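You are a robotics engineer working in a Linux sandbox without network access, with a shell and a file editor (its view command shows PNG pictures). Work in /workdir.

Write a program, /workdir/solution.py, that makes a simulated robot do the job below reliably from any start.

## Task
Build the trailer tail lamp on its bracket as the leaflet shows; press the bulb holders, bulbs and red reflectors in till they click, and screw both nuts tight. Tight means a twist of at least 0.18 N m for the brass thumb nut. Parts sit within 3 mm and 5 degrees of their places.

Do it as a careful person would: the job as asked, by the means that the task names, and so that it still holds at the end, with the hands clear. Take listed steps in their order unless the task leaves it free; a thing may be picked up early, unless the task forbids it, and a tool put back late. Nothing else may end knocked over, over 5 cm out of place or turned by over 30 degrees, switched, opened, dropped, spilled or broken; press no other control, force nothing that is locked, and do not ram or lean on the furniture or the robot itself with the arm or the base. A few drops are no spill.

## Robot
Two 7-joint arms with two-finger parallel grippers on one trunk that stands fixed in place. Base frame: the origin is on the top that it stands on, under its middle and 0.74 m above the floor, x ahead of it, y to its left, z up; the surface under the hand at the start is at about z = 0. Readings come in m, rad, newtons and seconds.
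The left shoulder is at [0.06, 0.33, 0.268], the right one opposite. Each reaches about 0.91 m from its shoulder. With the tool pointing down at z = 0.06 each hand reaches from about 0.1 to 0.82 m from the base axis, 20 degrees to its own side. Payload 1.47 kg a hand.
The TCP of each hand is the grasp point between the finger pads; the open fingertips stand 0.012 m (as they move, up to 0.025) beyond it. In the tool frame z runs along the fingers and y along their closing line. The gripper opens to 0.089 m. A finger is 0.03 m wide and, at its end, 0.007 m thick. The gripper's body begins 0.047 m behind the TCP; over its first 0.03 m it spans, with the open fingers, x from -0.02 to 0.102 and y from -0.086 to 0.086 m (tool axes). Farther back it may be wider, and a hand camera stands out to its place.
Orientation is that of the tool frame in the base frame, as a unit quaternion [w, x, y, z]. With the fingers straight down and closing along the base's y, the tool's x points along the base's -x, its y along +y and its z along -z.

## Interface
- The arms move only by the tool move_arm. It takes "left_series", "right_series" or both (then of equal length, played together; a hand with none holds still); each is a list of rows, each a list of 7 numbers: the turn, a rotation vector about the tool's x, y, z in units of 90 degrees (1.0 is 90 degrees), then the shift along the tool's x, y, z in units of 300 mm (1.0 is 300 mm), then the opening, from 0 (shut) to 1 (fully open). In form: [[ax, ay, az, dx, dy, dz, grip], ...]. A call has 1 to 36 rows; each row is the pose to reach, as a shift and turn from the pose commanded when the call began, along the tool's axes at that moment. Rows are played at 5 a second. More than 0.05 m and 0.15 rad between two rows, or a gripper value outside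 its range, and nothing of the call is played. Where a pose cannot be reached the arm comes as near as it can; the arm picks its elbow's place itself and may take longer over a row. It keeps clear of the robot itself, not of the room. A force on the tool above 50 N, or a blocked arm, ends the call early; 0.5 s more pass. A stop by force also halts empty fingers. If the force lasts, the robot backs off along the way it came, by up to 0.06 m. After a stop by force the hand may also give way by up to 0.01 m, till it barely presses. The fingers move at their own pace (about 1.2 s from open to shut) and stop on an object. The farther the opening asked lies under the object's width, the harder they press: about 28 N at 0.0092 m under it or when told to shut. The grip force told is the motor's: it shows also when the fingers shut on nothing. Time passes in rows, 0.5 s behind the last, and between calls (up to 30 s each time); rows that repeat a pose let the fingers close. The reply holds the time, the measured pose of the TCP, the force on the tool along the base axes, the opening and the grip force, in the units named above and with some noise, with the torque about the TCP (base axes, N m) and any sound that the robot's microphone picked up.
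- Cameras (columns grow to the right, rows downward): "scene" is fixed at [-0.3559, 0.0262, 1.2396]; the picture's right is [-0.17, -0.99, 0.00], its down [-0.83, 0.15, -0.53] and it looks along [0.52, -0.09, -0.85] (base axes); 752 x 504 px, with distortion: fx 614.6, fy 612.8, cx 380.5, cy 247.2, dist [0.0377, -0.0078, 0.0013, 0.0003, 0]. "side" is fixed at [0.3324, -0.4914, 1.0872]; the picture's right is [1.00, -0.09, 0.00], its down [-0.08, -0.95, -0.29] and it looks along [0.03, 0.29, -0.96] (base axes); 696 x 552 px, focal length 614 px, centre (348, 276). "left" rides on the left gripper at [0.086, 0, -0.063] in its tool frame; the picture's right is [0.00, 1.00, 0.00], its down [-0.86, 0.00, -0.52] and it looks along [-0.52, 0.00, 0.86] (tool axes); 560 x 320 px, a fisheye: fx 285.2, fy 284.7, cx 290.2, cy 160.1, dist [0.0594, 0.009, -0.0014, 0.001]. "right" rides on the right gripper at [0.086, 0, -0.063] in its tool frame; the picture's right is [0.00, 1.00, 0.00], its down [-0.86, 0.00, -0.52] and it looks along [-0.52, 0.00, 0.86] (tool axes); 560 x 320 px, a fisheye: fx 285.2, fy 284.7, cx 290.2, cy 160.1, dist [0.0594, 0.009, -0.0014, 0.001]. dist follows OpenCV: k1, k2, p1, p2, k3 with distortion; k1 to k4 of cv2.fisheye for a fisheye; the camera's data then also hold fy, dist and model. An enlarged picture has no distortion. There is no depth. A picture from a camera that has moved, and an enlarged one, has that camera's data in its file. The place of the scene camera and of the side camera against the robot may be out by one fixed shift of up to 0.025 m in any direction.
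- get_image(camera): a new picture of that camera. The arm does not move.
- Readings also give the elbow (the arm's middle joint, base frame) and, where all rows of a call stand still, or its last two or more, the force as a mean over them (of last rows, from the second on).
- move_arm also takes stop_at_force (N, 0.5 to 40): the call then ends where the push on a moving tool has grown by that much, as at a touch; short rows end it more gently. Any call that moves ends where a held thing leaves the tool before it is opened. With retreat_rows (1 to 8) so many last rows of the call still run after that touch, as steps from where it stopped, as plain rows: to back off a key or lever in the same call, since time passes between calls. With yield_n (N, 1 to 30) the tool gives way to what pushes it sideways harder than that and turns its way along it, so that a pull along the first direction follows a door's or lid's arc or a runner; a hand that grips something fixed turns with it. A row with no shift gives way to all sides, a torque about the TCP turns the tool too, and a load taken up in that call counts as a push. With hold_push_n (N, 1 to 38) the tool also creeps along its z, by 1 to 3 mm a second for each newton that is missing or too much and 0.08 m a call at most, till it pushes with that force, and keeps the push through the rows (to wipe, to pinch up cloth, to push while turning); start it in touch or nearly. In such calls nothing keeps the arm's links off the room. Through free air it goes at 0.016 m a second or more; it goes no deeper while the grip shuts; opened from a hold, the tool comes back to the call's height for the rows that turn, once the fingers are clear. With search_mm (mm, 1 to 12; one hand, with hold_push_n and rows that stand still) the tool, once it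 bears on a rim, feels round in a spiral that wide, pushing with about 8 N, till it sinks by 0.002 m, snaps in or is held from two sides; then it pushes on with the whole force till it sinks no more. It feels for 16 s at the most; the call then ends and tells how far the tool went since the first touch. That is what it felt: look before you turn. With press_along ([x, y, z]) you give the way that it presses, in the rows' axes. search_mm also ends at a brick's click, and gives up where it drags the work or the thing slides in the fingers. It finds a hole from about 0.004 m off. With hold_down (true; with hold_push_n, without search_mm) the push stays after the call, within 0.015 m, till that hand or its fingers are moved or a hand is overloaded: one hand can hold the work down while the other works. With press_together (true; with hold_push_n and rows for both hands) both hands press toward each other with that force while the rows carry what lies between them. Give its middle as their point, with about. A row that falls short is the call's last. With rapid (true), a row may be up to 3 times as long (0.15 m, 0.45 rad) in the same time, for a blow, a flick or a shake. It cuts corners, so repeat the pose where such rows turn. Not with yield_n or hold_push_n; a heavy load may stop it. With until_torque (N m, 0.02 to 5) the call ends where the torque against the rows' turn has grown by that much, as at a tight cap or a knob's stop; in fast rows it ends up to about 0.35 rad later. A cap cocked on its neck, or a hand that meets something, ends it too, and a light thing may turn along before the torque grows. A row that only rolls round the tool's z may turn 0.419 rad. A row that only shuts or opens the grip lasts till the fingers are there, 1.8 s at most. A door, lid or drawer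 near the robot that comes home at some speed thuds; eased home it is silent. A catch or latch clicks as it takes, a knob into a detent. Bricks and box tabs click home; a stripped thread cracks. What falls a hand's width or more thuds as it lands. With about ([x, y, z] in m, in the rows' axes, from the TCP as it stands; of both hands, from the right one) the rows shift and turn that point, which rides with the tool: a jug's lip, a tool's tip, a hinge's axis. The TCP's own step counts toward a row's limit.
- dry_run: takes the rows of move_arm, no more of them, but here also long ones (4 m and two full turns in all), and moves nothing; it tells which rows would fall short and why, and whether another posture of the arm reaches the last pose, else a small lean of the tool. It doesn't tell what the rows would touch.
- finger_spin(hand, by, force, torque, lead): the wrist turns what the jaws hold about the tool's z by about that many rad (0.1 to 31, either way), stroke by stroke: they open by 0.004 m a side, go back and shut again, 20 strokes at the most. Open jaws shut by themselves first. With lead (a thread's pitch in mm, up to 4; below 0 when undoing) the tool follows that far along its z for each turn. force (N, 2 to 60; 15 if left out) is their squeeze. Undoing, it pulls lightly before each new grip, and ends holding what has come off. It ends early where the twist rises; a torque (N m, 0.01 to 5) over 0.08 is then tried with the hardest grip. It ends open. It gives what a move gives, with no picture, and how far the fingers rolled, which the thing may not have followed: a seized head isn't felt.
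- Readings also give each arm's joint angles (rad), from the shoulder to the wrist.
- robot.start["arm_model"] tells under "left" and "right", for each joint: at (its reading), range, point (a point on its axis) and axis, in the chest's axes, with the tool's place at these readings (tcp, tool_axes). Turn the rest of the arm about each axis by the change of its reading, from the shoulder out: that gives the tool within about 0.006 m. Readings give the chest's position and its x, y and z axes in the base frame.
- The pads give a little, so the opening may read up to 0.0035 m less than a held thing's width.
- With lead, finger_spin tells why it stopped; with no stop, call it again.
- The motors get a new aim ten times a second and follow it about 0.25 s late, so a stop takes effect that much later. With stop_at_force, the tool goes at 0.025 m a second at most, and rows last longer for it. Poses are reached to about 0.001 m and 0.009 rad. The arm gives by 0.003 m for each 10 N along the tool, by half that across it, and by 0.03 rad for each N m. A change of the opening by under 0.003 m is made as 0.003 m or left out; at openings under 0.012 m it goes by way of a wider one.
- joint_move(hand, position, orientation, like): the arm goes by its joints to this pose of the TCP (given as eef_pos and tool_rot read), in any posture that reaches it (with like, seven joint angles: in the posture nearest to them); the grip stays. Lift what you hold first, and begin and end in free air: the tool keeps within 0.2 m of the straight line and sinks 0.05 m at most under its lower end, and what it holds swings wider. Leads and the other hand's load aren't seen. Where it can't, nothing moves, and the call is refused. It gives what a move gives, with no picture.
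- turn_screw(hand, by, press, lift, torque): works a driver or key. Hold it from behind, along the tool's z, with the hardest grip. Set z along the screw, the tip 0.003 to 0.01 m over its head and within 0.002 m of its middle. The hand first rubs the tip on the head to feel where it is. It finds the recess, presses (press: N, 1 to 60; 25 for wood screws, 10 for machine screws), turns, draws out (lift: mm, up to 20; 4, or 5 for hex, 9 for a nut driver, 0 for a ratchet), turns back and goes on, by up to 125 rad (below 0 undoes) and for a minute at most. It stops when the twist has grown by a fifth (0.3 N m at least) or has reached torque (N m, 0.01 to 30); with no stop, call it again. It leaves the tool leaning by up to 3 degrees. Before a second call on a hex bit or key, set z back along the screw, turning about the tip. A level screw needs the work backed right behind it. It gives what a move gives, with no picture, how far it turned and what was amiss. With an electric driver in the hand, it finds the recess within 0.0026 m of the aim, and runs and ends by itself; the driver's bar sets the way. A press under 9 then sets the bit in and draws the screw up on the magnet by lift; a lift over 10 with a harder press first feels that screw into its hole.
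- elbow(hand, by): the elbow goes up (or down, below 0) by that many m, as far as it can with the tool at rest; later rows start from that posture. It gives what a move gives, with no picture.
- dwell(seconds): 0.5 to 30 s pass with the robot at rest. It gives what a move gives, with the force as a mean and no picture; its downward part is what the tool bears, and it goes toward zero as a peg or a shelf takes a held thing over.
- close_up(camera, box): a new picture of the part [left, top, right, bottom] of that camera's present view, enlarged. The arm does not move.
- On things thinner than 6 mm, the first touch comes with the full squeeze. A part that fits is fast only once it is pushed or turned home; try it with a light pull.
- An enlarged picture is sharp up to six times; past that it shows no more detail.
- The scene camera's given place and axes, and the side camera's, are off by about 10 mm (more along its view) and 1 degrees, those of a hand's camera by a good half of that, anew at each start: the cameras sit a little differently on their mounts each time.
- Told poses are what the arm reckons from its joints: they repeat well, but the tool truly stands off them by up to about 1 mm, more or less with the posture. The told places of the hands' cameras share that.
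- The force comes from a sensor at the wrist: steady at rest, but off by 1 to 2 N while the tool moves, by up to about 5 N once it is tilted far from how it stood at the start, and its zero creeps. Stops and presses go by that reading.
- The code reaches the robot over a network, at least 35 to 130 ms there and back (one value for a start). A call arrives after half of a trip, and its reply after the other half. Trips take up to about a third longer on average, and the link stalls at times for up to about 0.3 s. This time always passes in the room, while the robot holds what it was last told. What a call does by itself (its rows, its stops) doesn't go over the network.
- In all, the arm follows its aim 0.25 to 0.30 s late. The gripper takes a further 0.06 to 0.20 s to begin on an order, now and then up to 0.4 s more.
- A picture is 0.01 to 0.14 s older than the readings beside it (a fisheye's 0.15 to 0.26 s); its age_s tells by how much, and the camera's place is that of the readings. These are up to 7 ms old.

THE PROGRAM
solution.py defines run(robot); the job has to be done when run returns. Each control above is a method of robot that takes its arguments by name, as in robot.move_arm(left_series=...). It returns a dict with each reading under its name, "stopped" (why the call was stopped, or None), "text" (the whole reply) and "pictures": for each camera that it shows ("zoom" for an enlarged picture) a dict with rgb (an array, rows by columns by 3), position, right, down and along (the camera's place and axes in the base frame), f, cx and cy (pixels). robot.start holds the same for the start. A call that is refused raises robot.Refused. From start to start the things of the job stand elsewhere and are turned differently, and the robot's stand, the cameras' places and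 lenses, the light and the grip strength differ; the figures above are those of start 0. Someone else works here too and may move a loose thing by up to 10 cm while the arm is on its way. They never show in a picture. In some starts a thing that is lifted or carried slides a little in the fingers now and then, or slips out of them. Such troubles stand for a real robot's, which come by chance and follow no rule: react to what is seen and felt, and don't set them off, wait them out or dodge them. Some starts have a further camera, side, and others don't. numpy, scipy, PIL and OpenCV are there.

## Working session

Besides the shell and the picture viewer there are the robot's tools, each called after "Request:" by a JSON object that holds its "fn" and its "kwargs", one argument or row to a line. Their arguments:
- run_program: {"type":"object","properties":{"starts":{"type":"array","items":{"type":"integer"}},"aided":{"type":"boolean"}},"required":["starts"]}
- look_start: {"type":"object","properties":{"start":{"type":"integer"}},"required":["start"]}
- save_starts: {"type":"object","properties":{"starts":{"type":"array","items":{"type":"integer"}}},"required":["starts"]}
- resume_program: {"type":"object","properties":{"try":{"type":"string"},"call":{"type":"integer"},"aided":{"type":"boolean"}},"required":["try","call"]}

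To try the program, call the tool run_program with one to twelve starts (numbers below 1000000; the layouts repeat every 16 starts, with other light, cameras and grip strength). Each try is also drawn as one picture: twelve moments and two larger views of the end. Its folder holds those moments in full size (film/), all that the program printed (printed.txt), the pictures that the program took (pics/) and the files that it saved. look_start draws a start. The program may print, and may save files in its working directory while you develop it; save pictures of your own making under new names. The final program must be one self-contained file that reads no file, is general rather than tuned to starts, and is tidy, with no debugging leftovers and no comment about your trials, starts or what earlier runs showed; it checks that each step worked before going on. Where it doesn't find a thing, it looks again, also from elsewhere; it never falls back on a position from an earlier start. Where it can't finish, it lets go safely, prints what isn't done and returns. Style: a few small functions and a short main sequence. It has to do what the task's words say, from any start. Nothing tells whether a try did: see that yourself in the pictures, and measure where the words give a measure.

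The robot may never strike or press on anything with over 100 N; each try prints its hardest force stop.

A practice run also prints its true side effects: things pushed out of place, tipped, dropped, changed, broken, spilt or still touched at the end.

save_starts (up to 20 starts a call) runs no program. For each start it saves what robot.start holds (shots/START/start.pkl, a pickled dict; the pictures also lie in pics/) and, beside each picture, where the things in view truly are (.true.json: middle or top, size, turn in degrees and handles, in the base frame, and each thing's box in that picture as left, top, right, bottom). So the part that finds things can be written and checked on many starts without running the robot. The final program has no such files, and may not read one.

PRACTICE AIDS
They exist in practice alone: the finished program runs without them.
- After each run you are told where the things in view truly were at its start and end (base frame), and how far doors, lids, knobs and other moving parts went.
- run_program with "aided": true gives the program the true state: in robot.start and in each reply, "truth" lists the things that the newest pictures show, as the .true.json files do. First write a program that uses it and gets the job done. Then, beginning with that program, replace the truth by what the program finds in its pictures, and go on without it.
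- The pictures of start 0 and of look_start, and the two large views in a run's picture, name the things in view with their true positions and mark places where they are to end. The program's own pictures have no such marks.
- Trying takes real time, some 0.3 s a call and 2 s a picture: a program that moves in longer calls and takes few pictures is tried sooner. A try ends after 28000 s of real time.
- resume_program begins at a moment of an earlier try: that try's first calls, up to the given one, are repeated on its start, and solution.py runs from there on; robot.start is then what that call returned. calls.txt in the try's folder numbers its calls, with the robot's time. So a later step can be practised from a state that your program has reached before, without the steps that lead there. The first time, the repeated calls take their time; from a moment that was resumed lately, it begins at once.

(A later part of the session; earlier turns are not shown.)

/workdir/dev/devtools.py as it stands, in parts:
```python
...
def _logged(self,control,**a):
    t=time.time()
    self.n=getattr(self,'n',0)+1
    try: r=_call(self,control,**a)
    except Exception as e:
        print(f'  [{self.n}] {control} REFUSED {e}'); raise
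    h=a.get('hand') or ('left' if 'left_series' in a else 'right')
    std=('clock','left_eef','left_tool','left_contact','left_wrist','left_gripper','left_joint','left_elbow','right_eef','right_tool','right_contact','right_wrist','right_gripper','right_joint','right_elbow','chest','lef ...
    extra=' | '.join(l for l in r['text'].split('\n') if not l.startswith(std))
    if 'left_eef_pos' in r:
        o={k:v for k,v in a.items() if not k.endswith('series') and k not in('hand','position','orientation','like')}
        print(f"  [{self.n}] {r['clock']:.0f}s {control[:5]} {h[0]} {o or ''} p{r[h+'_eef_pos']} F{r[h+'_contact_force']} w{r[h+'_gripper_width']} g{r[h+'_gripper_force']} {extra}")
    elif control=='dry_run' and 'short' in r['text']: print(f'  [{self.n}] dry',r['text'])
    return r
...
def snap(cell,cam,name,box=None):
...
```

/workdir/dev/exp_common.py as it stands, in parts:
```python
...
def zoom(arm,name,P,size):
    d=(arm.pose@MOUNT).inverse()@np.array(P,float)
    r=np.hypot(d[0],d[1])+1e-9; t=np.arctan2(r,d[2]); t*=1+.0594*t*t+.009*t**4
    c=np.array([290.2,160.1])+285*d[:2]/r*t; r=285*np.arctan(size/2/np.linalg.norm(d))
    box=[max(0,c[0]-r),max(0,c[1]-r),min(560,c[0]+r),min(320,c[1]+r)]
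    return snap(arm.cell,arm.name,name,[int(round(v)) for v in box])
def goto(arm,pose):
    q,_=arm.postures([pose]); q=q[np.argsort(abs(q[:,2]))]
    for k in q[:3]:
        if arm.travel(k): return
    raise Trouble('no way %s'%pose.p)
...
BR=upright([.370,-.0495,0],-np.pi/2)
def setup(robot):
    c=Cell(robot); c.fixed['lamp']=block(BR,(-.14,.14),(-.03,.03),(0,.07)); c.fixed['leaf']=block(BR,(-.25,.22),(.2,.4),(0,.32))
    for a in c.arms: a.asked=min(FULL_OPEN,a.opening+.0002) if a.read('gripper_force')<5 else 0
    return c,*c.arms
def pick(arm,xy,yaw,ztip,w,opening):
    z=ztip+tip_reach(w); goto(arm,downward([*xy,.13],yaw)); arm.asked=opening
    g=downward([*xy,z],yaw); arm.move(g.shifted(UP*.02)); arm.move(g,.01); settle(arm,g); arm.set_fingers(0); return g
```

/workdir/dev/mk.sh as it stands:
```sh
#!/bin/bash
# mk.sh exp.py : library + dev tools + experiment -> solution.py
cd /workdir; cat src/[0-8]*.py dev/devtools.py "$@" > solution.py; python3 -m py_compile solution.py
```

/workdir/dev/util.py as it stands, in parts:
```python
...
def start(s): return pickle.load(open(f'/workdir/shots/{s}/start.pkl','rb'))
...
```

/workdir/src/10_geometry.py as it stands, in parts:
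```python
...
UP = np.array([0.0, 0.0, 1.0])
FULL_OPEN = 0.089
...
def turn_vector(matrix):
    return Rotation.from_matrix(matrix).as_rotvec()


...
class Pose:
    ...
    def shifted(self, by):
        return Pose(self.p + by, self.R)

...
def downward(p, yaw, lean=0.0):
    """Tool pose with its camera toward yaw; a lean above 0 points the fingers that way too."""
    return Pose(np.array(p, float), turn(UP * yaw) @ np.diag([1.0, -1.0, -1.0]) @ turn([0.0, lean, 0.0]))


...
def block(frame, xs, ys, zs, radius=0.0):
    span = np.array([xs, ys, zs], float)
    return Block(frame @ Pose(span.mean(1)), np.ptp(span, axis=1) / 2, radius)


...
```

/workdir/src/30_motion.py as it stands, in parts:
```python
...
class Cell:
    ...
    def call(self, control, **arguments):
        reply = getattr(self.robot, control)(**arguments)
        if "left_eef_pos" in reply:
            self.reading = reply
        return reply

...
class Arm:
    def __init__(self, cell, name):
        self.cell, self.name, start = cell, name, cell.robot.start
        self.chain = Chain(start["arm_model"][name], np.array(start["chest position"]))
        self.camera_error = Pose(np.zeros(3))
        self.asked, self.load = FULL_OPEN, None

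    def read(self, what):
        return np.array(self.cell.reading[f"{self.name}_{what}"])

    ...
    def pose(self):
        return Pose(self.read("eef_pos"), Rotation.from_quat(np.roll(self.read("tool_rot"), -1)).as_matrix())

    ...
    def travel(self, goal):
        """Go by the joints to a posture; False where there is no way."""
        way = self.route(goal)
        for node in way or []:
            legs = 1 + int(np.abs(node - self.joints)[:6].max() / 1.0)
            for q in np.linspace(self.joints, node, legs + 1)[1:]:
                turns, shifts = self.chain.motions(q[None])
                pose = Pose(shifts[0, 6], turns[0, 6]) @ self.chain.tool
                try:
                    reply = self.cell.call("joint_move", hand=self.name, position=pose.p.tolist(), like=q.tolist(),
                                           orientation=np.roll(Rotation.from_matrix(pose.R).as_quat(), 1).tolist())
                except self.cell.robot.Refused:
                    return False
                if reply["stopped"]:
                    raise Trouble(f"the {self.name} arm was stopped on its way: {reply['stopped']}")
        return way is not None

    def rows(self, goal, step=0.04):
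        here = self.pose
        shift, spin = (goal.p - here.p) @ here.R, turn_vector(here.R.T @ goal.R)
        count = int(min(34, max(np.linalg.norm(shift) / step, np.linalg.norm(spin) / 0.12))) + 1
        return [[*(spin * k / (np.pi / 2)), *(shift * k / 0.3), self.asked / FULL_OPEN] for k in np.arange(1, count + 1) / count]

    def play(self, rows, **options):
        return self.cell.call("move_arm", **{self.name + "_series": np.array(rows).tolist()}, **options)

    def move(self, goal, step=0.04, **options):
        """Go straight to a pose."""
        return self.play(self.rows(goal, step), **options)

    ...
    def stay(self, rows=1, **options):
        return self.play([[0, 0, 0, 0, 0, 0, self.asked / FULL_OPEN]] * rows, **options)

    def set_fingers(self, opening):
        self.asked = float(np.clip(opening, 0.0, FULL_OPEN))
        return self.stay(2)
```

View /tmp/a.png

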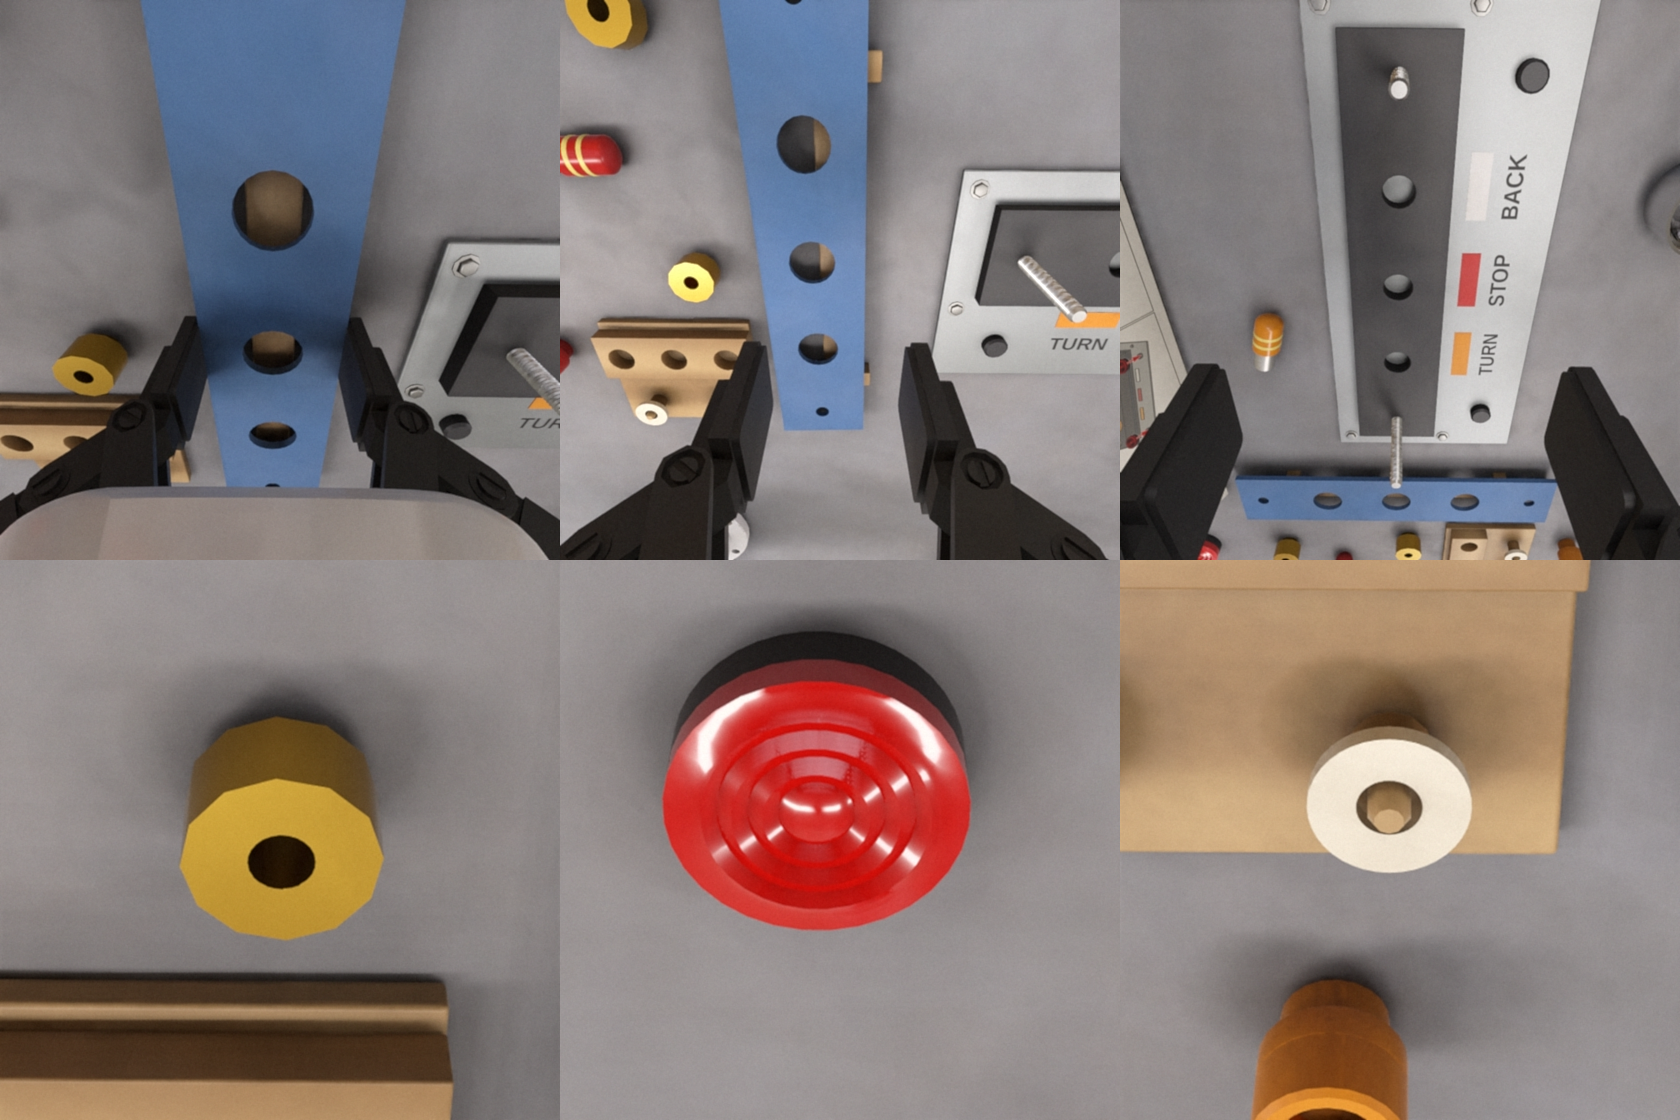

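```bash
cd /workdir; python3 - <<'EOF'
import re
f='src/30_motion.py'; s=open(f).read()
s=s.replace("""        self.asked, self.load = FULL_OPEN, None
""","""        self.asked, self.load, self.aim = FULL_OPEN, None, self.pose
""")
s=s.replace("""                    return False
                if reply["stopped"]:""","""                    return False
                self.aim = self.pose if reply["stopped"] else pose
                if reply["stopped"]:""")
s=s.replace("""        here = self.pose
        shift,""","""        here = self.aim
        shift,""")
s=s.replace("""    def play(self, rows, **options):
        return self.cell.call("move_arm", **{self.name + "_series": np.array(rows).tolist()}, **options)
""","""    def play(self, rows, goal, **options):
        reply = self.cell.call("move_arm", **{self.name + "_series": np.array(rows).tolist()}, **options)
        astray = reply["stopped"] or "hold_push_n" in options or np.linalg.norm(self.pose.p - goal.p) > 0.004
        self.aim = self.pose if astray else goal
        return reply
""")
s=s.replace("self.play(self.rows(goal, step), **options)","self.play(self.rows(goal, step), goal, **options)")
s=s.replace("]] * rows, **options)","]] * rows, self.aim, **options)")
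open(f,'w').write(s)
f='dev/devtools.py'; s=open(f).read()
s=s.replace("'truth')\n    extra","'truth','left_mean' if h=='right' else 'right_mean')\n    extra")
s=s.replace("    if 'left_eef_pos' in r:\n        o=","    extra=extra.replace('; the commanded pose now lies on the row\\'s line, as far along as the tool got','').replace('the force on the tool changed by as much as was asked','FORCE')\n    if 'left_eef_pos' in r:\n        o=")
open(f,'w').write(s)
EOF
cd dev; cat > e2.py <<'EOF'
def err(a,t=''): print('    ERR',t,np.round((a.pose.p-a.aim.p)*1000,1),np.round(turn_vector(a.pose.R@a.aim.R.T)*1000))
def settle(arm,pose): err(arm)
def run(robot):
    c,L,R=setup(robot)
    goto(R,downward([.1,-.65,.3],-1.5))
    g=downward([.37,.1,.13],0); goto(L,g); err(L,'jm')
    for k in range(3): L.stay(1); err(L,'stay')
    for k in range(6): L.move(L.aim.shifted(np.array([.0003,0,0]))); err(L,'x.3')
    for k in range(6): L.move(L.aim.shifted(np.array([0,0,-.003]))); err(L,'z3')
    for k in range(3): L.move(L.aim.shifted(np.array([0,0,-.006])),.001); err(L,'z6 slow')
    for k in range(3): L.move(L.aim.shifted(np.array([0,0,.02]))); err(L,'z20'); L.stay(3); err(L,'stay')
    for w in (.07,.08,.06): L.set_fingers(w); err(L,'fingers')
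    L.set_fingers(.08)
    g=pick(L,[.37,.175],0,.009,.06,.08)
    L.move(g.shifted(UP*.1),.02); zoom(L,'gasket_rest',[.37,.175,0],.3)
    top=downward(BR.p+UP*(.070+.004+.018),-np.pi/2)
    goto(L,top.shifted(UP*.04)); L.move(top,.01); settle(L,top)
    snap(c,'left','gasket_hover',[0,0,560,320])
    L.move(top.shifted(-UP*.065),.004,stop_at_force=5); L.stay(3)
    L.set_fingers(.075); L.move(L.pose.shifted(UP*.1)); zoom(L,'gasket_done',BR.p,.3)
    for k,xy in ((1,[.294,.372]),(2,[.691,.340])):
        g=pick(L,xy,0,.017,.024,.04); zoom(L,f'holder_held{k}',g@[0,0,.025],.06)
        L.move(g.shifted(UP*.09))
        top=downward(BR@[(k-1)*.062,0,.042+.018],0)
        goto(L,top.shifted(UP*.07)); zoom(L,f'holder_air{k}',L.pose@[0,0,.025],.06); L.move(top,.02); settle(L,top)
        for i in range(4):
            L.move(L.aim.shifted(-UP*.02),.002,stop_at_force=[4,10,20,30][i]); L.stay(3)
        zoom(L,f'holder_in{k}',L.pose@[0,0,.025],.06)
        L.set_fingers(.04); L.move(L.pose.shifted(UP*.08)); zoom(L,f'holder_done{k}',BR@[(k-1)*.062,0,.02],.08)
EOF
./mk.sh dev/exp_common.py dev/e2.py; cat > log.sh <<'EOF'
#!/bin/bash
d=${1:-$(ls -d /workdir/runs/* | tail -1)}; echo $d; sed 's/, /,/g; s/left_mean force/mf/; s/right_mean force/mf/' $d/printed.txt | cut -c1-${W:-260}
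EOF
chmod +x log.sh
```

```text
(no output)
```

Request:
{"fn": "run_program", "kwargs": {
  "starts": [8]
}}

```text
start 8: the program ran to its end; ended at 126 s after 93 calls; force stops 0; side effects: none; picture: runs/007_start8/film.png
truly, at the start (base frame, m): blue lamp gasket middle [0.37, 0.175, 0.014], turned 0.0 degrees; black lamp cover middle [0.37, -0.275, 0.017], turned 0.0 degrees; chrome reflector cup middle [0.198, -0.104, 0.013], turned -145.0 degrees; orange lamp lens middle [0.375, -0.447, 0.019], turned 80.0 degrees; chrome reflector cup middle [0.541, -0.356, 0.013], turned -111.0 degrees; red lamp lens middle [0.182, -0.276, 0.019], turned 78.0 degrees; chrome reflector cup middle [0.251, -0.391, 0.013], turned 126.0 degrees; white lamp lens middle [0.527, -0.462, 0.019], turned -157.0 degrees; nylon washer middle [0.25, 0.31, 0.02], turned -90.0 degrees; nylon washer middle [0.25, 0.26, 0.02], turned -90.0 degrees; orange bulb holder middle [0.192, 0.269, 0.014], turned -166.0 degrees; orange lamp bulb middle [0.461, -0.002, 0.009], turned -107.0 degrees; red bulb holder middle [0.294, 0.372, 0.014], turned -73.0 degrees; red lamp bulb middle [0.424, 0.309, 0.009], turned -88.0 degrees; white bulb holder middle [0.691, 0.34, 0.014], turned -53.0 degrees; white lamp bulb middle [0.504, 0.405, 0.009], turned 167.0 degrees
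truly, at the end (base frame, m): blue lamp gasket middle [0.37, -0.05, 0.016], turned -90.0 degrees; black lamp cover middle [0.37, -0.275, 0.017], turned 0.0 degrees; chrome reflector cup middle [0.198, -0.104, 0.013], turned -145.0 degrees; orange lamp lens middle [0.375, -0.447, 0.019], turned 80.0 degrees; chrome reflector cup middle [0.541, -0.356, 0.013], turned -111.0 degrees; red lamp lens middle [0.182, -0.276, 0.019], turned 78.0 degrees; chrome reflector cup middle [0.251, -0.391, 0.013], turned 126.0 degrees; white lamp lens middle [0.527, -0.462, 0.019], turned -157.0 degrees; nylon washer middle [0.25, 0.31, 0.02], turned -90.0 degrees; nylon washer middle [0.25, 0.26, 0.02], turned -90.0 degrees; orange bulb holder middle [0.192, 0.269, 0.014], turned -166.0 degrees; orange lamp bulb middle [0.461, -0.002, 0.009], turned -107.0 degrees; red bulb holder middle [0.371, -0.05, 0.02], turned -73.0 degrees; red lamp bulb middle [0.424, 0.309, 0.009], turned -88.0 degrees; white bulb holder middle [0.371, -0.112, 0.022], turned -53.0 degrees; white lamp bulb middle [0.504, 0.405, 0.009], turned 167.0 degrees
s move_ l  p[0.3715, -0.0504, 0.0462] F[3.4, -3.0, -3.6] w0.0228 g27.9 left_mean force: [3.41, -2.96, -3.69]
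  [66] 87s move_ l  p[0.3715, -0.0504, 0.0462] F[-0.1, -0.3, 0.0] w0.04 g0.0 left_mean force: [-0.1, -0.4, -0.04]
  [67] 88s move_ l  p[0.3702, -0.0497, 0.1274] F[-0.2, 0.1, -0.2] w0.04 g0.0 
  [69] 92s joint l  p[0.4275, -0.0007, 0.5108] F[-0.7, -0.3, -0.2] w0.04 g0.1 
  [70] 94s joint l  p[0.7072, 0.261, 0.4831] F[-0.8, -0.6, -0.4] w0.04 g0.1 
  [71] 96s joint l  p[0.6905, 0.3397, 0.1305] F[-0.3, -0.2, 0.2] w0.04 g0.1 
  [72] 97s move_ l  p[0.6907, 0.3401, 0.0625] F[0.0, -0.4, 0.0] w0.04 g0.1 
  [73] 99s move_ l  p[0.6906, 0.3399, 0.0419] F[-0.2, -0.3, 0.2] w0.04 g0.1 
    ERR  [-0.4 -0.1 -0. ] [-2.  2. -2.]
  [74] 100s move_ l  p[0.6907, 0.3399, 0.0421] F[-0.3, -0.4, 0.4] w0.024 g28.2 left_mean force: [-0.27, -0.4, 0.18]
  [76] 102s move_ l  p[0.6909, 0.3401, 0.1324] F[-0.2, -0.2, -0.2] w0.024 g27.9 
  [77] 104s joint l  p[0.6099, 0.3004, 0.4955] F[-0.4, -0.3, -0.2] w0.024 g27.9 
  [78] 106s joint l  p[0.4611, 0.0041, 0.2828] F[-0.2, -0.3, 0.0] w0.024 g27.5 
  [79] 108s joint l  p[0.3703, -0.1113, 0.1298] F[-0.1, -0.5, -0.7] w0.024 g27.7 
  [81] 109s move_ l  p[0.3699, -0.1117, 0.0604] F[-0.2, -0.3, -0.3] w0.024 g28.0 
    ERR  [-0.1 -0.2  0.4] [ 0. -2. -4.]
  [82] 111s move_ l {'stop_at_force': 4} p[0.3695, -0.1121, 0.0546] F[-0.2, -0.7, -0.2] w0.024 g27.7 stopped in row 5 (left hand): FORCE
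  [83] 112s move_ l  p[0.37, -0.1114, 0.0552] F[-0.1, -0.3, 0.3] w0.024 g28.2 left_mean force: [-0.26, -0.71, 0.08]
  [84] 114s move_ l {'stop_at_force': 10} p[0.3696, -0.1122, 0.051] F[0.3, -1.5, -1.9] w0.024 g27.4 stopped in row 6 (left hand): FORCE
  [85] 115s move_ l  p[0.3696, -0.1122, 0.051] F[0.0, -0.9, -2.5] w0.024 g27.9 left_mean force: [0.29, -1.2, -2.27]
  [86] 117s move_ l {'stop_at_force': 20} p[0.3708, -0.1123, 0.0495] F[0.7, -2.9, -0.9] w0.024 g28.3 stopped in row 9 (left hand): FORCE
  [87] 118s move_ l  p[0.3707, -0.1122, 0.0495] F[1.7, -2.8, -1.2] w0.024 g27.6 left_mean force: [1.28, -2.82, -1.04]
  [88] 121s move_ l {'stop_at_force': 30} p[0.3713, -0.1123, 0.0473] F[2.1, -1.9, -0.5] w0.024 g27.9 stopped in row 11 (left hand): FORCE
  [89] 122s move_ l  p[0.3714, -0.1122, 0.0473] F[3.6, -4.2, -2.1] w0.024 g28.7 left_mean force: [3.02, -3.54, -1.69]
  [91] 124s move_ l  p[0.3714, -0.1122, 0.0473] F[-0.4, -0.4, 0.0] w0.04 g0.0 left_mean force: [-0.17, -0.43, 0.14]
  [92] 126s move_ l  p[0.3706, -0.1115, 0.1269] F[0.2, -0.7, -0.7] w0.04 g0.1
```

```bash
cd /workdir; dev/log.sh | awk 'NR<56 && !/ERR/ {next} {print}' | grep -v joint | head -95
```

```text
    ERR jm [-0.3 -0.6 -0.6] [ 4. -2. -2.]
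    ERR stay [-0.  -0.2 -0.3] [ 2. -4.  2.]
    ERR stay [-0.  -0.2 -0.3] [ 2. -4.  2.]
    ERR stay [-0.  -0.2 -0.3] [ 2. -4.  2.]
    ERR x.3 [-0.3 -0.2 -0.3] [ 2. -4.  2.]
    ERR x.3 [-0.6 -0.2 -0.3] [ 2. -4.  2.]
    ERR x.3 [ 0.2  0.5 -0.3] [ 2. -2.  2.]
    ERR x.3 [-0.2  0.4 -0.3] [ 2. -4.  2.]
    ERR x.3 [-0.5  0.4 -0.3] [ 2. -4.  2.]
    ERR x.3 [-0.8  0.4 -0.3] [ 2. -4.  2.]
    ERR z3 [-0.4  0.   0.2] [ 4. -2.  2.]
    ERR z3 [-0.2 -0.3 -0.1] [ 2. -4.  2.]
    ERR z3 [-0.2 -0.2 -0.1] [ 2. -2.  2.]
    ERR z3 [-0.2 -0.2 -0.4] [ 4. -2.  2.]
    ERR z3 [-0.2  0.  -0.1] [ 4. -2.  2.]
    ERR z3 [-0.2 -0.1 -0.2] [ 2. -2.  2.]
    ERR z6 slow [-0.  -0.2  0. ] [ 2. -2.  2.]
    ERR z6 slow [0.2 0.  0.4] [ 2. -2.  2.]
    ERR z6 slow [ 0.3 -0.3 -0.2] [ 2. -2.  2.]
    ERR z20 [-0.3 -0.1 -0.6] [ 2. -4.  2.]
    ERR stay [-0.1 -0.2 -0.7] [ 2. -2.  2.]
    ERR z20 [-0.  -0.2  0.1] [ 2. -4.  2.]
    ERR stay [-0.1 -0.1  0.1] [ 2. -2.  2.]
    ERR z20 [-0.5 -0.2  0.4] [ 2. -4.  2.]
    ERR stay [-0.3 -0.2  0.1] [ 2. -2.  2.]
    ERR fingers [-0.3 -0.2  0. ] [ 2. -4.  2.]
  [30] 35s move_ l  p[0.3715,0.0998,0.154] F[-0.1,0.0,-0.2] w0.08 g0.1 mf: [-0.28,-0.03,-0.04]
    ERR fingers [-0.3 -0.2  0. ] [ 2. -4.  2.]
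  [31] 37s move_ l  p[0.3715,0.0998,0.154] F[-0.2,-0.1,0.0] w0.06 g0.0 mf: [-0.28,-0.01,-0.04]
    ERR fingers [-0.3 -0.2  0. ] [ 2. -4.  2.]
  [32] 38s move_ l  p[0.3715,0.0998,0.154] F[-0.3,0.0,0.0] w0.08 g0.0 mf: [-0.26,-0.02,-0.02]
  [34] 40s move_ l  p[0.3703,0.1749,0.05] F[0.0,-0.6,-0.2] w0.08 g0.2 
  [35] 42s move_ l  p[0.3699,0.175,0.0297] F[0.0,-0.2,0.1] w0.08 g0.0 
    ERR  [-0.1  0.  -0.1] [ 2. -4.  2.]
  [36] 44s move_ l  p[0.3696,0.1752,0.0295] F[-0.1,0.6,0.7] w0.06 g27.4 mf: [0.14,-0.03,0.62]
  [37] 45s move_ l  p[0.3695,0.1751,0.1297] F[0.0,-0.1,-1.3] w0.06 g27.7 
  [40] 49s move_ l  p[0.37,-0.0491,0.0922] F[-0.1,0.0,-0.6] w0.06 g27.7 
    ERR  [0.  0.4 0.2] [3. 0. 3.]
  [42] 53s move_ l {'stop_at_force': 5} p[0.37,-0.0499,0.0341] F[0.0,-0.2,0.3] w0.06 g28.3 stopped in row 17 (left hand): FORCE
  [43] 55s move_ l  p[0.37,-0.0498,0.0341] F[0.1,-0.6,0.0] w0.06 g27.9 mf: [-0.09,-0.25,0.1]
  [44] 56s move_ l  p[0.37,-0.0498,0.0341] F[0.1,-0.1,0.1] w0.0756 g0.0 mf: [-0.08,-0.05,0.04]
  [45] 57s move_ l  p[0.3694,-0.0494,0.134] F[-0.3,-0.1,-0.4] w0.0756 g0.0 
  [48] 61s move_ l  p[0.2944,0.3716,0.0618] F[-0.2,-0.3,0.1] w0.0396 g0.0 
  [49] 62s move_ l  p[0.2946,0.3716,0.0422] F[-0.1,-0.4,-0.1] w0.0396 g0.1 
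    ERR  [ 0.6 -0.4  0.3] [0. 2. 0.]
  [50] 64s move_ l  p[0.2946,0.3716,0.0423] F[-0.3,-0.3,-0.1] w0.0228 g28.1 mf: [-0.2,-0.32,-0.04]
  [52] 65s move_ l  p[0.294,0.3716,0.1317] F[0.2,0.0,0.1] w0.0228 g27.8 
  [56] 72s move_ l  p[0.3696,-0.0493,0.0593] F[0.0,-0.2,-0.1] w0.0228 g27.8 
    ERR  [-0.4  0.2 -0.7] [0. 2. 0.]
  [57] 74s move_ l {'stop_at_force': 4} p[0.3698,-0.0503,0.0534] F[0.5,-0.9,-0.2] w0.0228 g27.7 stopped in row 6 (left hand): FORCE
  [58] 75s move_ l  p[0.3699,-0.0503,0.0535] F[0.1,-0.5,-0.4] w0.0228 g27.5 mf: [0.26,-0.55,-0.46]
  [59] 77s move_ l {'stop_at_force': 10} p[0.3701,-0.0502,0.0527] F[-0.5,-0.3,0.5] w0.0228 g28.0 stopped in row 5 (left hand): FORCE
  [60] 78s move_ l  p[0.3701,-0.0502,0.0527] F[-0.4,-0.1,0.2] w0.0228 g28.1 mf: [-0.41,-0.11,0.3]
  [61] 80s move_ l {'stop_at_force': 20} p[0.3705,-0.0505,0.0502] F[0.6,-0.6,-0.3] w0.0228 g27.6 stopped in row 8 (left hand): FORCE
  [62] 81s move_ l  p[0.3705,-0.0504,0.0502] F[1.3,-2.2,-0.9] w0.0228 g28.0 mf: [1.22,-1.77,-0.76]
  [63] 84s move_ l {'stop_at_force': 30} p[0.3715,-0.0504,0.0462] F[3.4,-2.8,-3.5] w0.0228 g28.2 stopped in row 11 (left hand): FORCE
  [64] 85s move_ l  p[0.3715,-0.0504,0.0462] F[3.4,-3.0,-3.6] w0.0228 g27.9 mf: [3.41,-2.96,-3.69]
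  [66] 87s move_ l  p[0.3715,-0.0504,0.0462] F[-0.1,-0.3,0.0] w0.04 g0.0 mf: [-0.1,-0.4,-0.04]
  [67] 88s move_ l  p[0.3702,-0.0497,0.1274] F[-0.2,0.1,-0.2] w0.04 g0.0 
  [72] 97s move_ l  p[0.6907,0.3401,0.0625] F[0.0,-0.4,0.0] w0.04 g0.1 
  [73] 99s move_ l  p[0.6906,0.3399,0.0419] F[-0.2,-0.3,0.2] w0.04 g0.1 
    ERR  [-0.4 -0.1 -0. ] [-2.  2. -2.]
  [74] 100s move_ l  p[0.6907,0.3399,0.0421] F[-0.3,-0.4,0.4] w0.024 g28.2 mf: [-0.27,-0.4,0.18]
  [76] 102s move_ l  p[0.6909,0.3401,0.1324] F[-0.2,-0.2,-0.2] w0.024 g27.9 
  [81] 109s move_ l  p[0.3699,-0.1117,0.0604] F[-0.2,-0.3,-0.3] w0.024 g28.0 
    ERR  [-0.1 -0.2  0.4] [ 0. -2. -4.]
  [82] 111s move_ l {'stop_at_force': 4} p[0.3695,-0.1121,0.0546] F[-0.2,-0.7,-0.2] w0.024 g27.7 stopped in row 5 (left hand): FORCE
  [83] 112s move_ l  p[0.37,-0.1114,0.0552] F[-0.1,-0.3,0.3] w0.024 g28.2 mf: [-0.26,-0.71,0.08]
  [84] 114s move_ l {'stop_at_force': 10} p[0.3696,-0.1122,0.051] F[0.3,-1.5,-1.9] w0.024 g27.4 stopped in row 6 (left hand): FORCE
  [85] 115s move_ l  p[0.3696,-0.1122,0.051] F[0.0,-0.9,-2.5] w0.024 g27.9 mf: [0.29,-1.2,-2.27]
  [86] 117s move_ l {'stop_at_force': 20} p[0.3708,-0.1123,0.0495] F[0.7,-2.9,-0.9] w0.024 g28.3 stopped in row 9 (left hand): FORCE
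  [87] 118s move_ l  p[0.3707,-0.1122,0.0495] F[1.7,-2.8,-1.2] w0.024 g27.6 mf: [1.28,-2.82,-1.04]
  [88] 121s move_ l {'stop_at_force': 30} p[0.3713,-0.1123,0.0473] F[2.1,-1.9,-0.5] w0.024 g27.9 stopped in row 11 (left hand): FORCE
  [89] 122s move_ l  p[0.3714,-0.1122,0.0473] F[3.6,-4.2,-2.1] w0.024 g28.7 mf: [3.02,-3.54,-1.69]
  [91] 124s move_ l  p[0.3714,-0.1122,0.0473] F[-0.4,-0.4,0.0] w0.04 g0.0 mf: [-0.17,-0.43,0.14]
  [92] 126s move_ l  p[0.3706,-0.1115,0.1269] F[0.2,-0.7,-0.7] w0.04 g0.1 
```

```bash
cd /workdir/dev; cat >> devtools.py <<'EOF'
def revive(robot,s=8):
    """after a resume: give robot.start an arm model and readings"""
    import pickle
    if 'left_eef_pos' not in robot.start: robot.start.update({k:v for k,v in robot.dwell(seconds=.5).items() if k!='pictures'})
    if 'arm_model' not in robot.start: robot.start['arm_model']=pickle.load(open(f'/workdir/shots/{s}/start.pkl','rb'))['arm_model']
EOF
cat > e3.py <<'EOF'
def settle(arm,pose): pass
def run(robot):
    revive(robot); c,L,R=setup(robot); del c.fixed['lamp']
    L.set_fingers(0)
    top=downward(BR@[.062,0,.032+.0243+.012],0); L.move(top)
    L.move(top.shifted(-UP*.012),.002,stop_at_force=3)
    for f in (10,15,20,25,30,35,38): L.stay(6,hold_push_n=f)
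    L.move(top.shifted(UP*.02))
    top=downward(BR@[0,0,.032+.0243+.012],0); L.move(top.shifted(UP*.02)); L.move(top)
    L.move(top.shifted(-UP*.025),.001,stop_at_force=40)
    L.move(top.shifted(UP*.06)); zoom(L,'holders',BR@[.03,0,.02],.12)
    c.fixed['lamp']=block(BR,(-.14,.14),(-.03,.03),(0,.07))
    # orange holder with the right arm
    goto(L,downward([.1,.65,.3],1.5))
    g=pick(R,[.192,.269],1.57,.015,.024,.04)
    R.move(g.shifted(UP*.09))
    top=downward(BR@[-.062,0,.040+.018],0)
    goto(R,top.shifted(UP*.07)); R.move(top,.02)
    R.stay(3,hold_push_n=25,search_mm=3)
    R.stay(8,hold_push_n=38)
    R.set_fingers(.04); R.move(R.pose.shifted(UP*.08)); zoom(R,'holder_done',BR@[-.062,0,.02],.08)
    for k,xy in enumerate(([.198,-.104],[.541,-.356],[.251,-.391])):
        if k==2: break
        g=pick(R,xy,[1.57,0][k],.008,.051,.07); R.move(g.shifted(UP*.09))
        top=downward(BR@[(k-1)*.062,0,.0304+.036],1.57)
        goto(R,top.shifted(UP*.06)); zoom(R,f'cup_air{k}',R.pose@[0,0,.025],.1); R.move(top,.02)
        R.move(top.shifted(-UP*.025),.002,stop_at_force=4); R.stay(3)
        R.set_fingers(.066); R.move(R.pose.shifted(UP*.08)); zoom(R,f'cup_done{k}',BR@[(k-1)*.062,0,.03],.1)
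EOF
./mk.sh dev/exp_common.py dev/e3.py
```

```text
(no output)
```

Request:
{"fn": "resume_program", "kwargs": {
  "try": "007_start8",
  "call": 92
}}

```text
start 8: the program crashed; ended at 164 s after 25 calls; force stops 0; side effects: none; picture: runs/008_start8/film.png
truly, at the start (base frame, m): blue lamp gasket middle [0.37, 0.175, 0.014], turned 0.0 degrees; black lamp cover middle [0.37, -0.275, 0.017], turned 0.0 degrees; chrome reflector cup middle [0.198, -0.104, 0.013], turned -145.0 degrees; orange lamp lens middle [0.375, -0.447, 0.019], turned 80.0 degrees; chrome reflector cup middle [0.541, -0.356, 0.013], turned -111.0 degrees; red lamp lens middle [0.182, -0.276, 0.019], turned 78.0 degrees; chrome reflector cup middle [0.251, -0.391, 0.013], turned 126.0 degrees; white lamp lens middle [0.527, -0.462, 0.019], turned -157.0 degrees; nylon washer middle [0.25, 0.31, 0.02], turned -90.0 degrees; nylon washer middle [0.25, 0.26, 0.02], turned -90.0 degrees; orange bulb holder middle [0.192, 0.269, 0.014], turned -166.0 degrees; orange lamp bulb middle [0.461, -0.002, 0.009], turned -107.0 degrees; red bulb holder middle [0.294, 0.372, 0.014], turned -73.0 degrees; red lamp bulb middle [0.424, 0.309, 0.009], turned -88.0 degrees; white bulb holder middle [0.691, 0.34, 0.014], turned -53.0 degrees; white lamp bulb middle [0.504, 0.405, 0.009], turned 167.0 degrees
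truly, at the end (base frame, m): blue lamp gasket middle [0.37, -0.05, 0.016], turned -90.0 degrees; black lamp cover middle [0.37, -0.275, 0.017], turned 0.0 degrees; chrome reflector cup middle [0.198, -0.104, 0.013], turned -145.0 degrees; orange lamp lens middle [0.375, -0.447, 0.019], turned 80.0 degrees; chrome reflector cup middle [0.541, -0.356, 0.013], turned -111.0 degrees; red lamp lens middle [0.182, -0.276, 0.019], turned 78.0 degrees; chrome reflector cup middle [0.251, -0.391, 0.013], turned 126.0 degrees; white lamp lens middle [0.527, -0.462, 0.019], turned -157.0 degrees; nylon washer middle [0.25, 0.31, 0.02], turned -90.0 degrees; nylon washer middle [0.25, 0.26, 0.02], turned -90.0 degrees; orange bulb holder middle [0.192, 0.269, 0.014], turned -166.0 degrees; orange lamp bulb middle [0.461, -0.002, 0.009], turned -107.0 degrees; red bulb holder middle [0.37, -0.051, 0.019], turned -72.0 degrees; red lamp bulb middle [0.424, 0.309, 0.009], turned -88.0 degrees; white bulb holder middle [0.37, -0.113, 0.019], turned -52.0 degrees; white lamp bulb middle [0.504, 0.405, 0.009], turned 167.0 degrees
-0.1143, 0.0597] F[-5.2, 2.1, 13.5] w0.0 g21.9 left_mean force: [-5.08, 3.04, 13.53]
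  [6] 135s move_ l {'hold_push_n': 20} p[0.3688, -0.1144, 0.0581] F[-7.5, 5.8, 21.0] w0.0 g21.8 left_mean force: [-7.17, 4.78, 18.78]
  [7] 137s move_ l {'hold_push_n': 25} p[0.3685, -0.1144, 0.0569] F[-8.9, 7.7, 25.1] w0.0 g22.2 left_mean force: [-8.51, 7.29, 24.02] | heard: snap
  [8] 139s move_ l {'hold_push_n': 30} p[0.3685, -0.1144, 0.0568] F[-11.2, 11.3, 30.5] w0.0 g21.6 left_mean force: [-10.53, 10.37, 29.73]
  [9] 141s move_ l {'hold_push_n': 35} p[0.3684, -0.1142, 0.0567] F[-11.6, 11.8, 33.1] w0.0 g21.8 left_mean force: [-12.05, 12.75, 34.18]
  [10] 143s move_ l {'hold_push_n': 38} p[0.3685, -0.1143, 0.0566] F[-13.5, 15.3, 38.3] w0.0 g22.6 left_mean force: [-13.59, 15.14, 37.93]
  [11] 143s move_ l  p[0.3709, -0.1086, 0.069] F[-0.6, -0.5, -0.3] w0.0 g22.4 
  [12] 145s move_ l  p[0.3696, -0.05, 0.0878] F[-0.4, -0.4, 0.1] w0.0 g22.3 
  [13] 145s move_ l  p[0.37, -0.0499, 0.0683] F[-0.4, -0.6, -0.4] w0.0 g22.7 
  [14] 151s move_ l {'stop_at_force': 40} p[0.3692, -0.052, 0.0571] F[-11.9, 8.3, 28.4] w0.0 g21.6 heard: snap
  [15] 152s move_ l  p[0.3704, -0.0467, 0.1141] F[-0.3, -0.9, -0.3] w0.0 g23.0 
  [17] 154s joint l  p[0.3347, 0.226, 0.1314] F[0.5, -1.0, 0.1] w0.0 g23.2 
  [18] 156s joint l  p[0.3331, 0.4957, 0.2146] F[-0.1, -0.4, -0.2] w0.0 g22.4 
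  [19] 157s joint l  p[0.0988, 0.6497, 0.3007] F[0.0, -0.4, -0.1] w0.0 g22.5 
  [20] 160s joint r  p[0.384, -0.5167, 0.3457] F[0.0, 0.3, 0.2] w0.0888 g0.2 
  [21] 162s joint r  p[0.4501, -0.1649, 0.3819] F[0.1, 0.2, 0.1] w0.0888 g0.1 
  [22] joint_move REFUSED it found no way there; nothing moved
  [23] joint_move REFUSED it found no way there; nothing moved
  [24] 164s joint r  p[0.395, 0.0868, 0.258] F[0.1, 0.8, 0.0] w0.0888 g0.0 
  [25] joint_move REFUSED it found no way there; nothing moved
Traceback (most recent call last):
  File "solution.py", line 438, in run
    g=pick(R,[.192,.269],1.57,.015,.024,.04)
  File "solution.py", line 422, in pick
    z=ztip+tip_reach(w); goto(arm,downward([*xy,.13],yaw)); arm.asked=opening
                         ~~~~^^^^^^^^^^^^^^^^^^^^^^^^^^^^^
  File "solution.py", line 410, in goto
    raise Trouble('no way %s'%pose.p)
<run_path>.Trouble: no way [0.192 0.269 0.13 ]
```

```bash
cd /workdir; dev/log.sh | grep -E "stop|hold|sound|click|REF|Trou" | head -60
```

```text
  [3] 130s move_ l {'stop_at_force': 3} p[0.3695,-0.112,0.061] F[-0.6,-0.1,0.7] w0.0 g23.2 stopped in row 6 (left hand): FORCE
  [4] 132s move_ l {'hold_push_n': 10} p[0.3696,-0.1129,0.0604] F[-4.0,2.9,10.7] w0.0 g22.2 mf: [-3.28,2.5,8.9]
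  [5] 134s move_ l {'hold_push_n': 15} p[0.3693,-0.1143,0.0597] F[-5.2,2.1,13.5] w0.0 g21.9 mf: [-5.08,3.04,13.53]
  [6] 135s move_ l {'hold_push_n': 20} p[0.3688,-0.1144,0.0581] F[-7.5,5.8,21.0] w0.0 g21.8 mf: [-7.17,4.78,18.78]
  [7] 137s move_ l {'hold_push_n': 25} p[0.3685,-0.1144,0.0569] F[-8.9,7.7,25.1] w0.0 g22.2 mf: [-8.51,7.29,24.02] | heard: snap
  [8] 139s move_ l {'hold_push_n': 30} p[0.3685,-0.1144,0.0568] F[-11.2,11.3,30.5] w0.0 g21.6 mf: [-10.53,10.37,29.73]
  [9] 141s move_ l {'hold_push_n': 35} p[0.3684,-0.1142,0.0567] F[-11.6,11.8,33.1] w0.0 g21.8 mf: [-12.05,12.75,34.18]
  [10] 143s move_ l {'hold_push_n': 38} p[0.3685,-0.1143,0.0566] F[-13.5,15.3,38.3] w0.0 g22.6 mf: [-13.59,15.14,37.93]
  [14] 151s move_ l {'stop_at_force': 40} p[0.3692,-0.052,0.0571] F[-11.9,8.3,28.4] w0.0 g21.6 heard: snap
  [22] joint_move REFUSED it found no way there; nothing moved
  [23] joint_move REFUSED it found no way there; nothing moved
  [25] joint_move REFUSED it found no way there; nothing moved
    raise Trouble('no way %s'%pose.p)
<run_path>.Trouble: no way [0.192 0.269 0.13 ]
```

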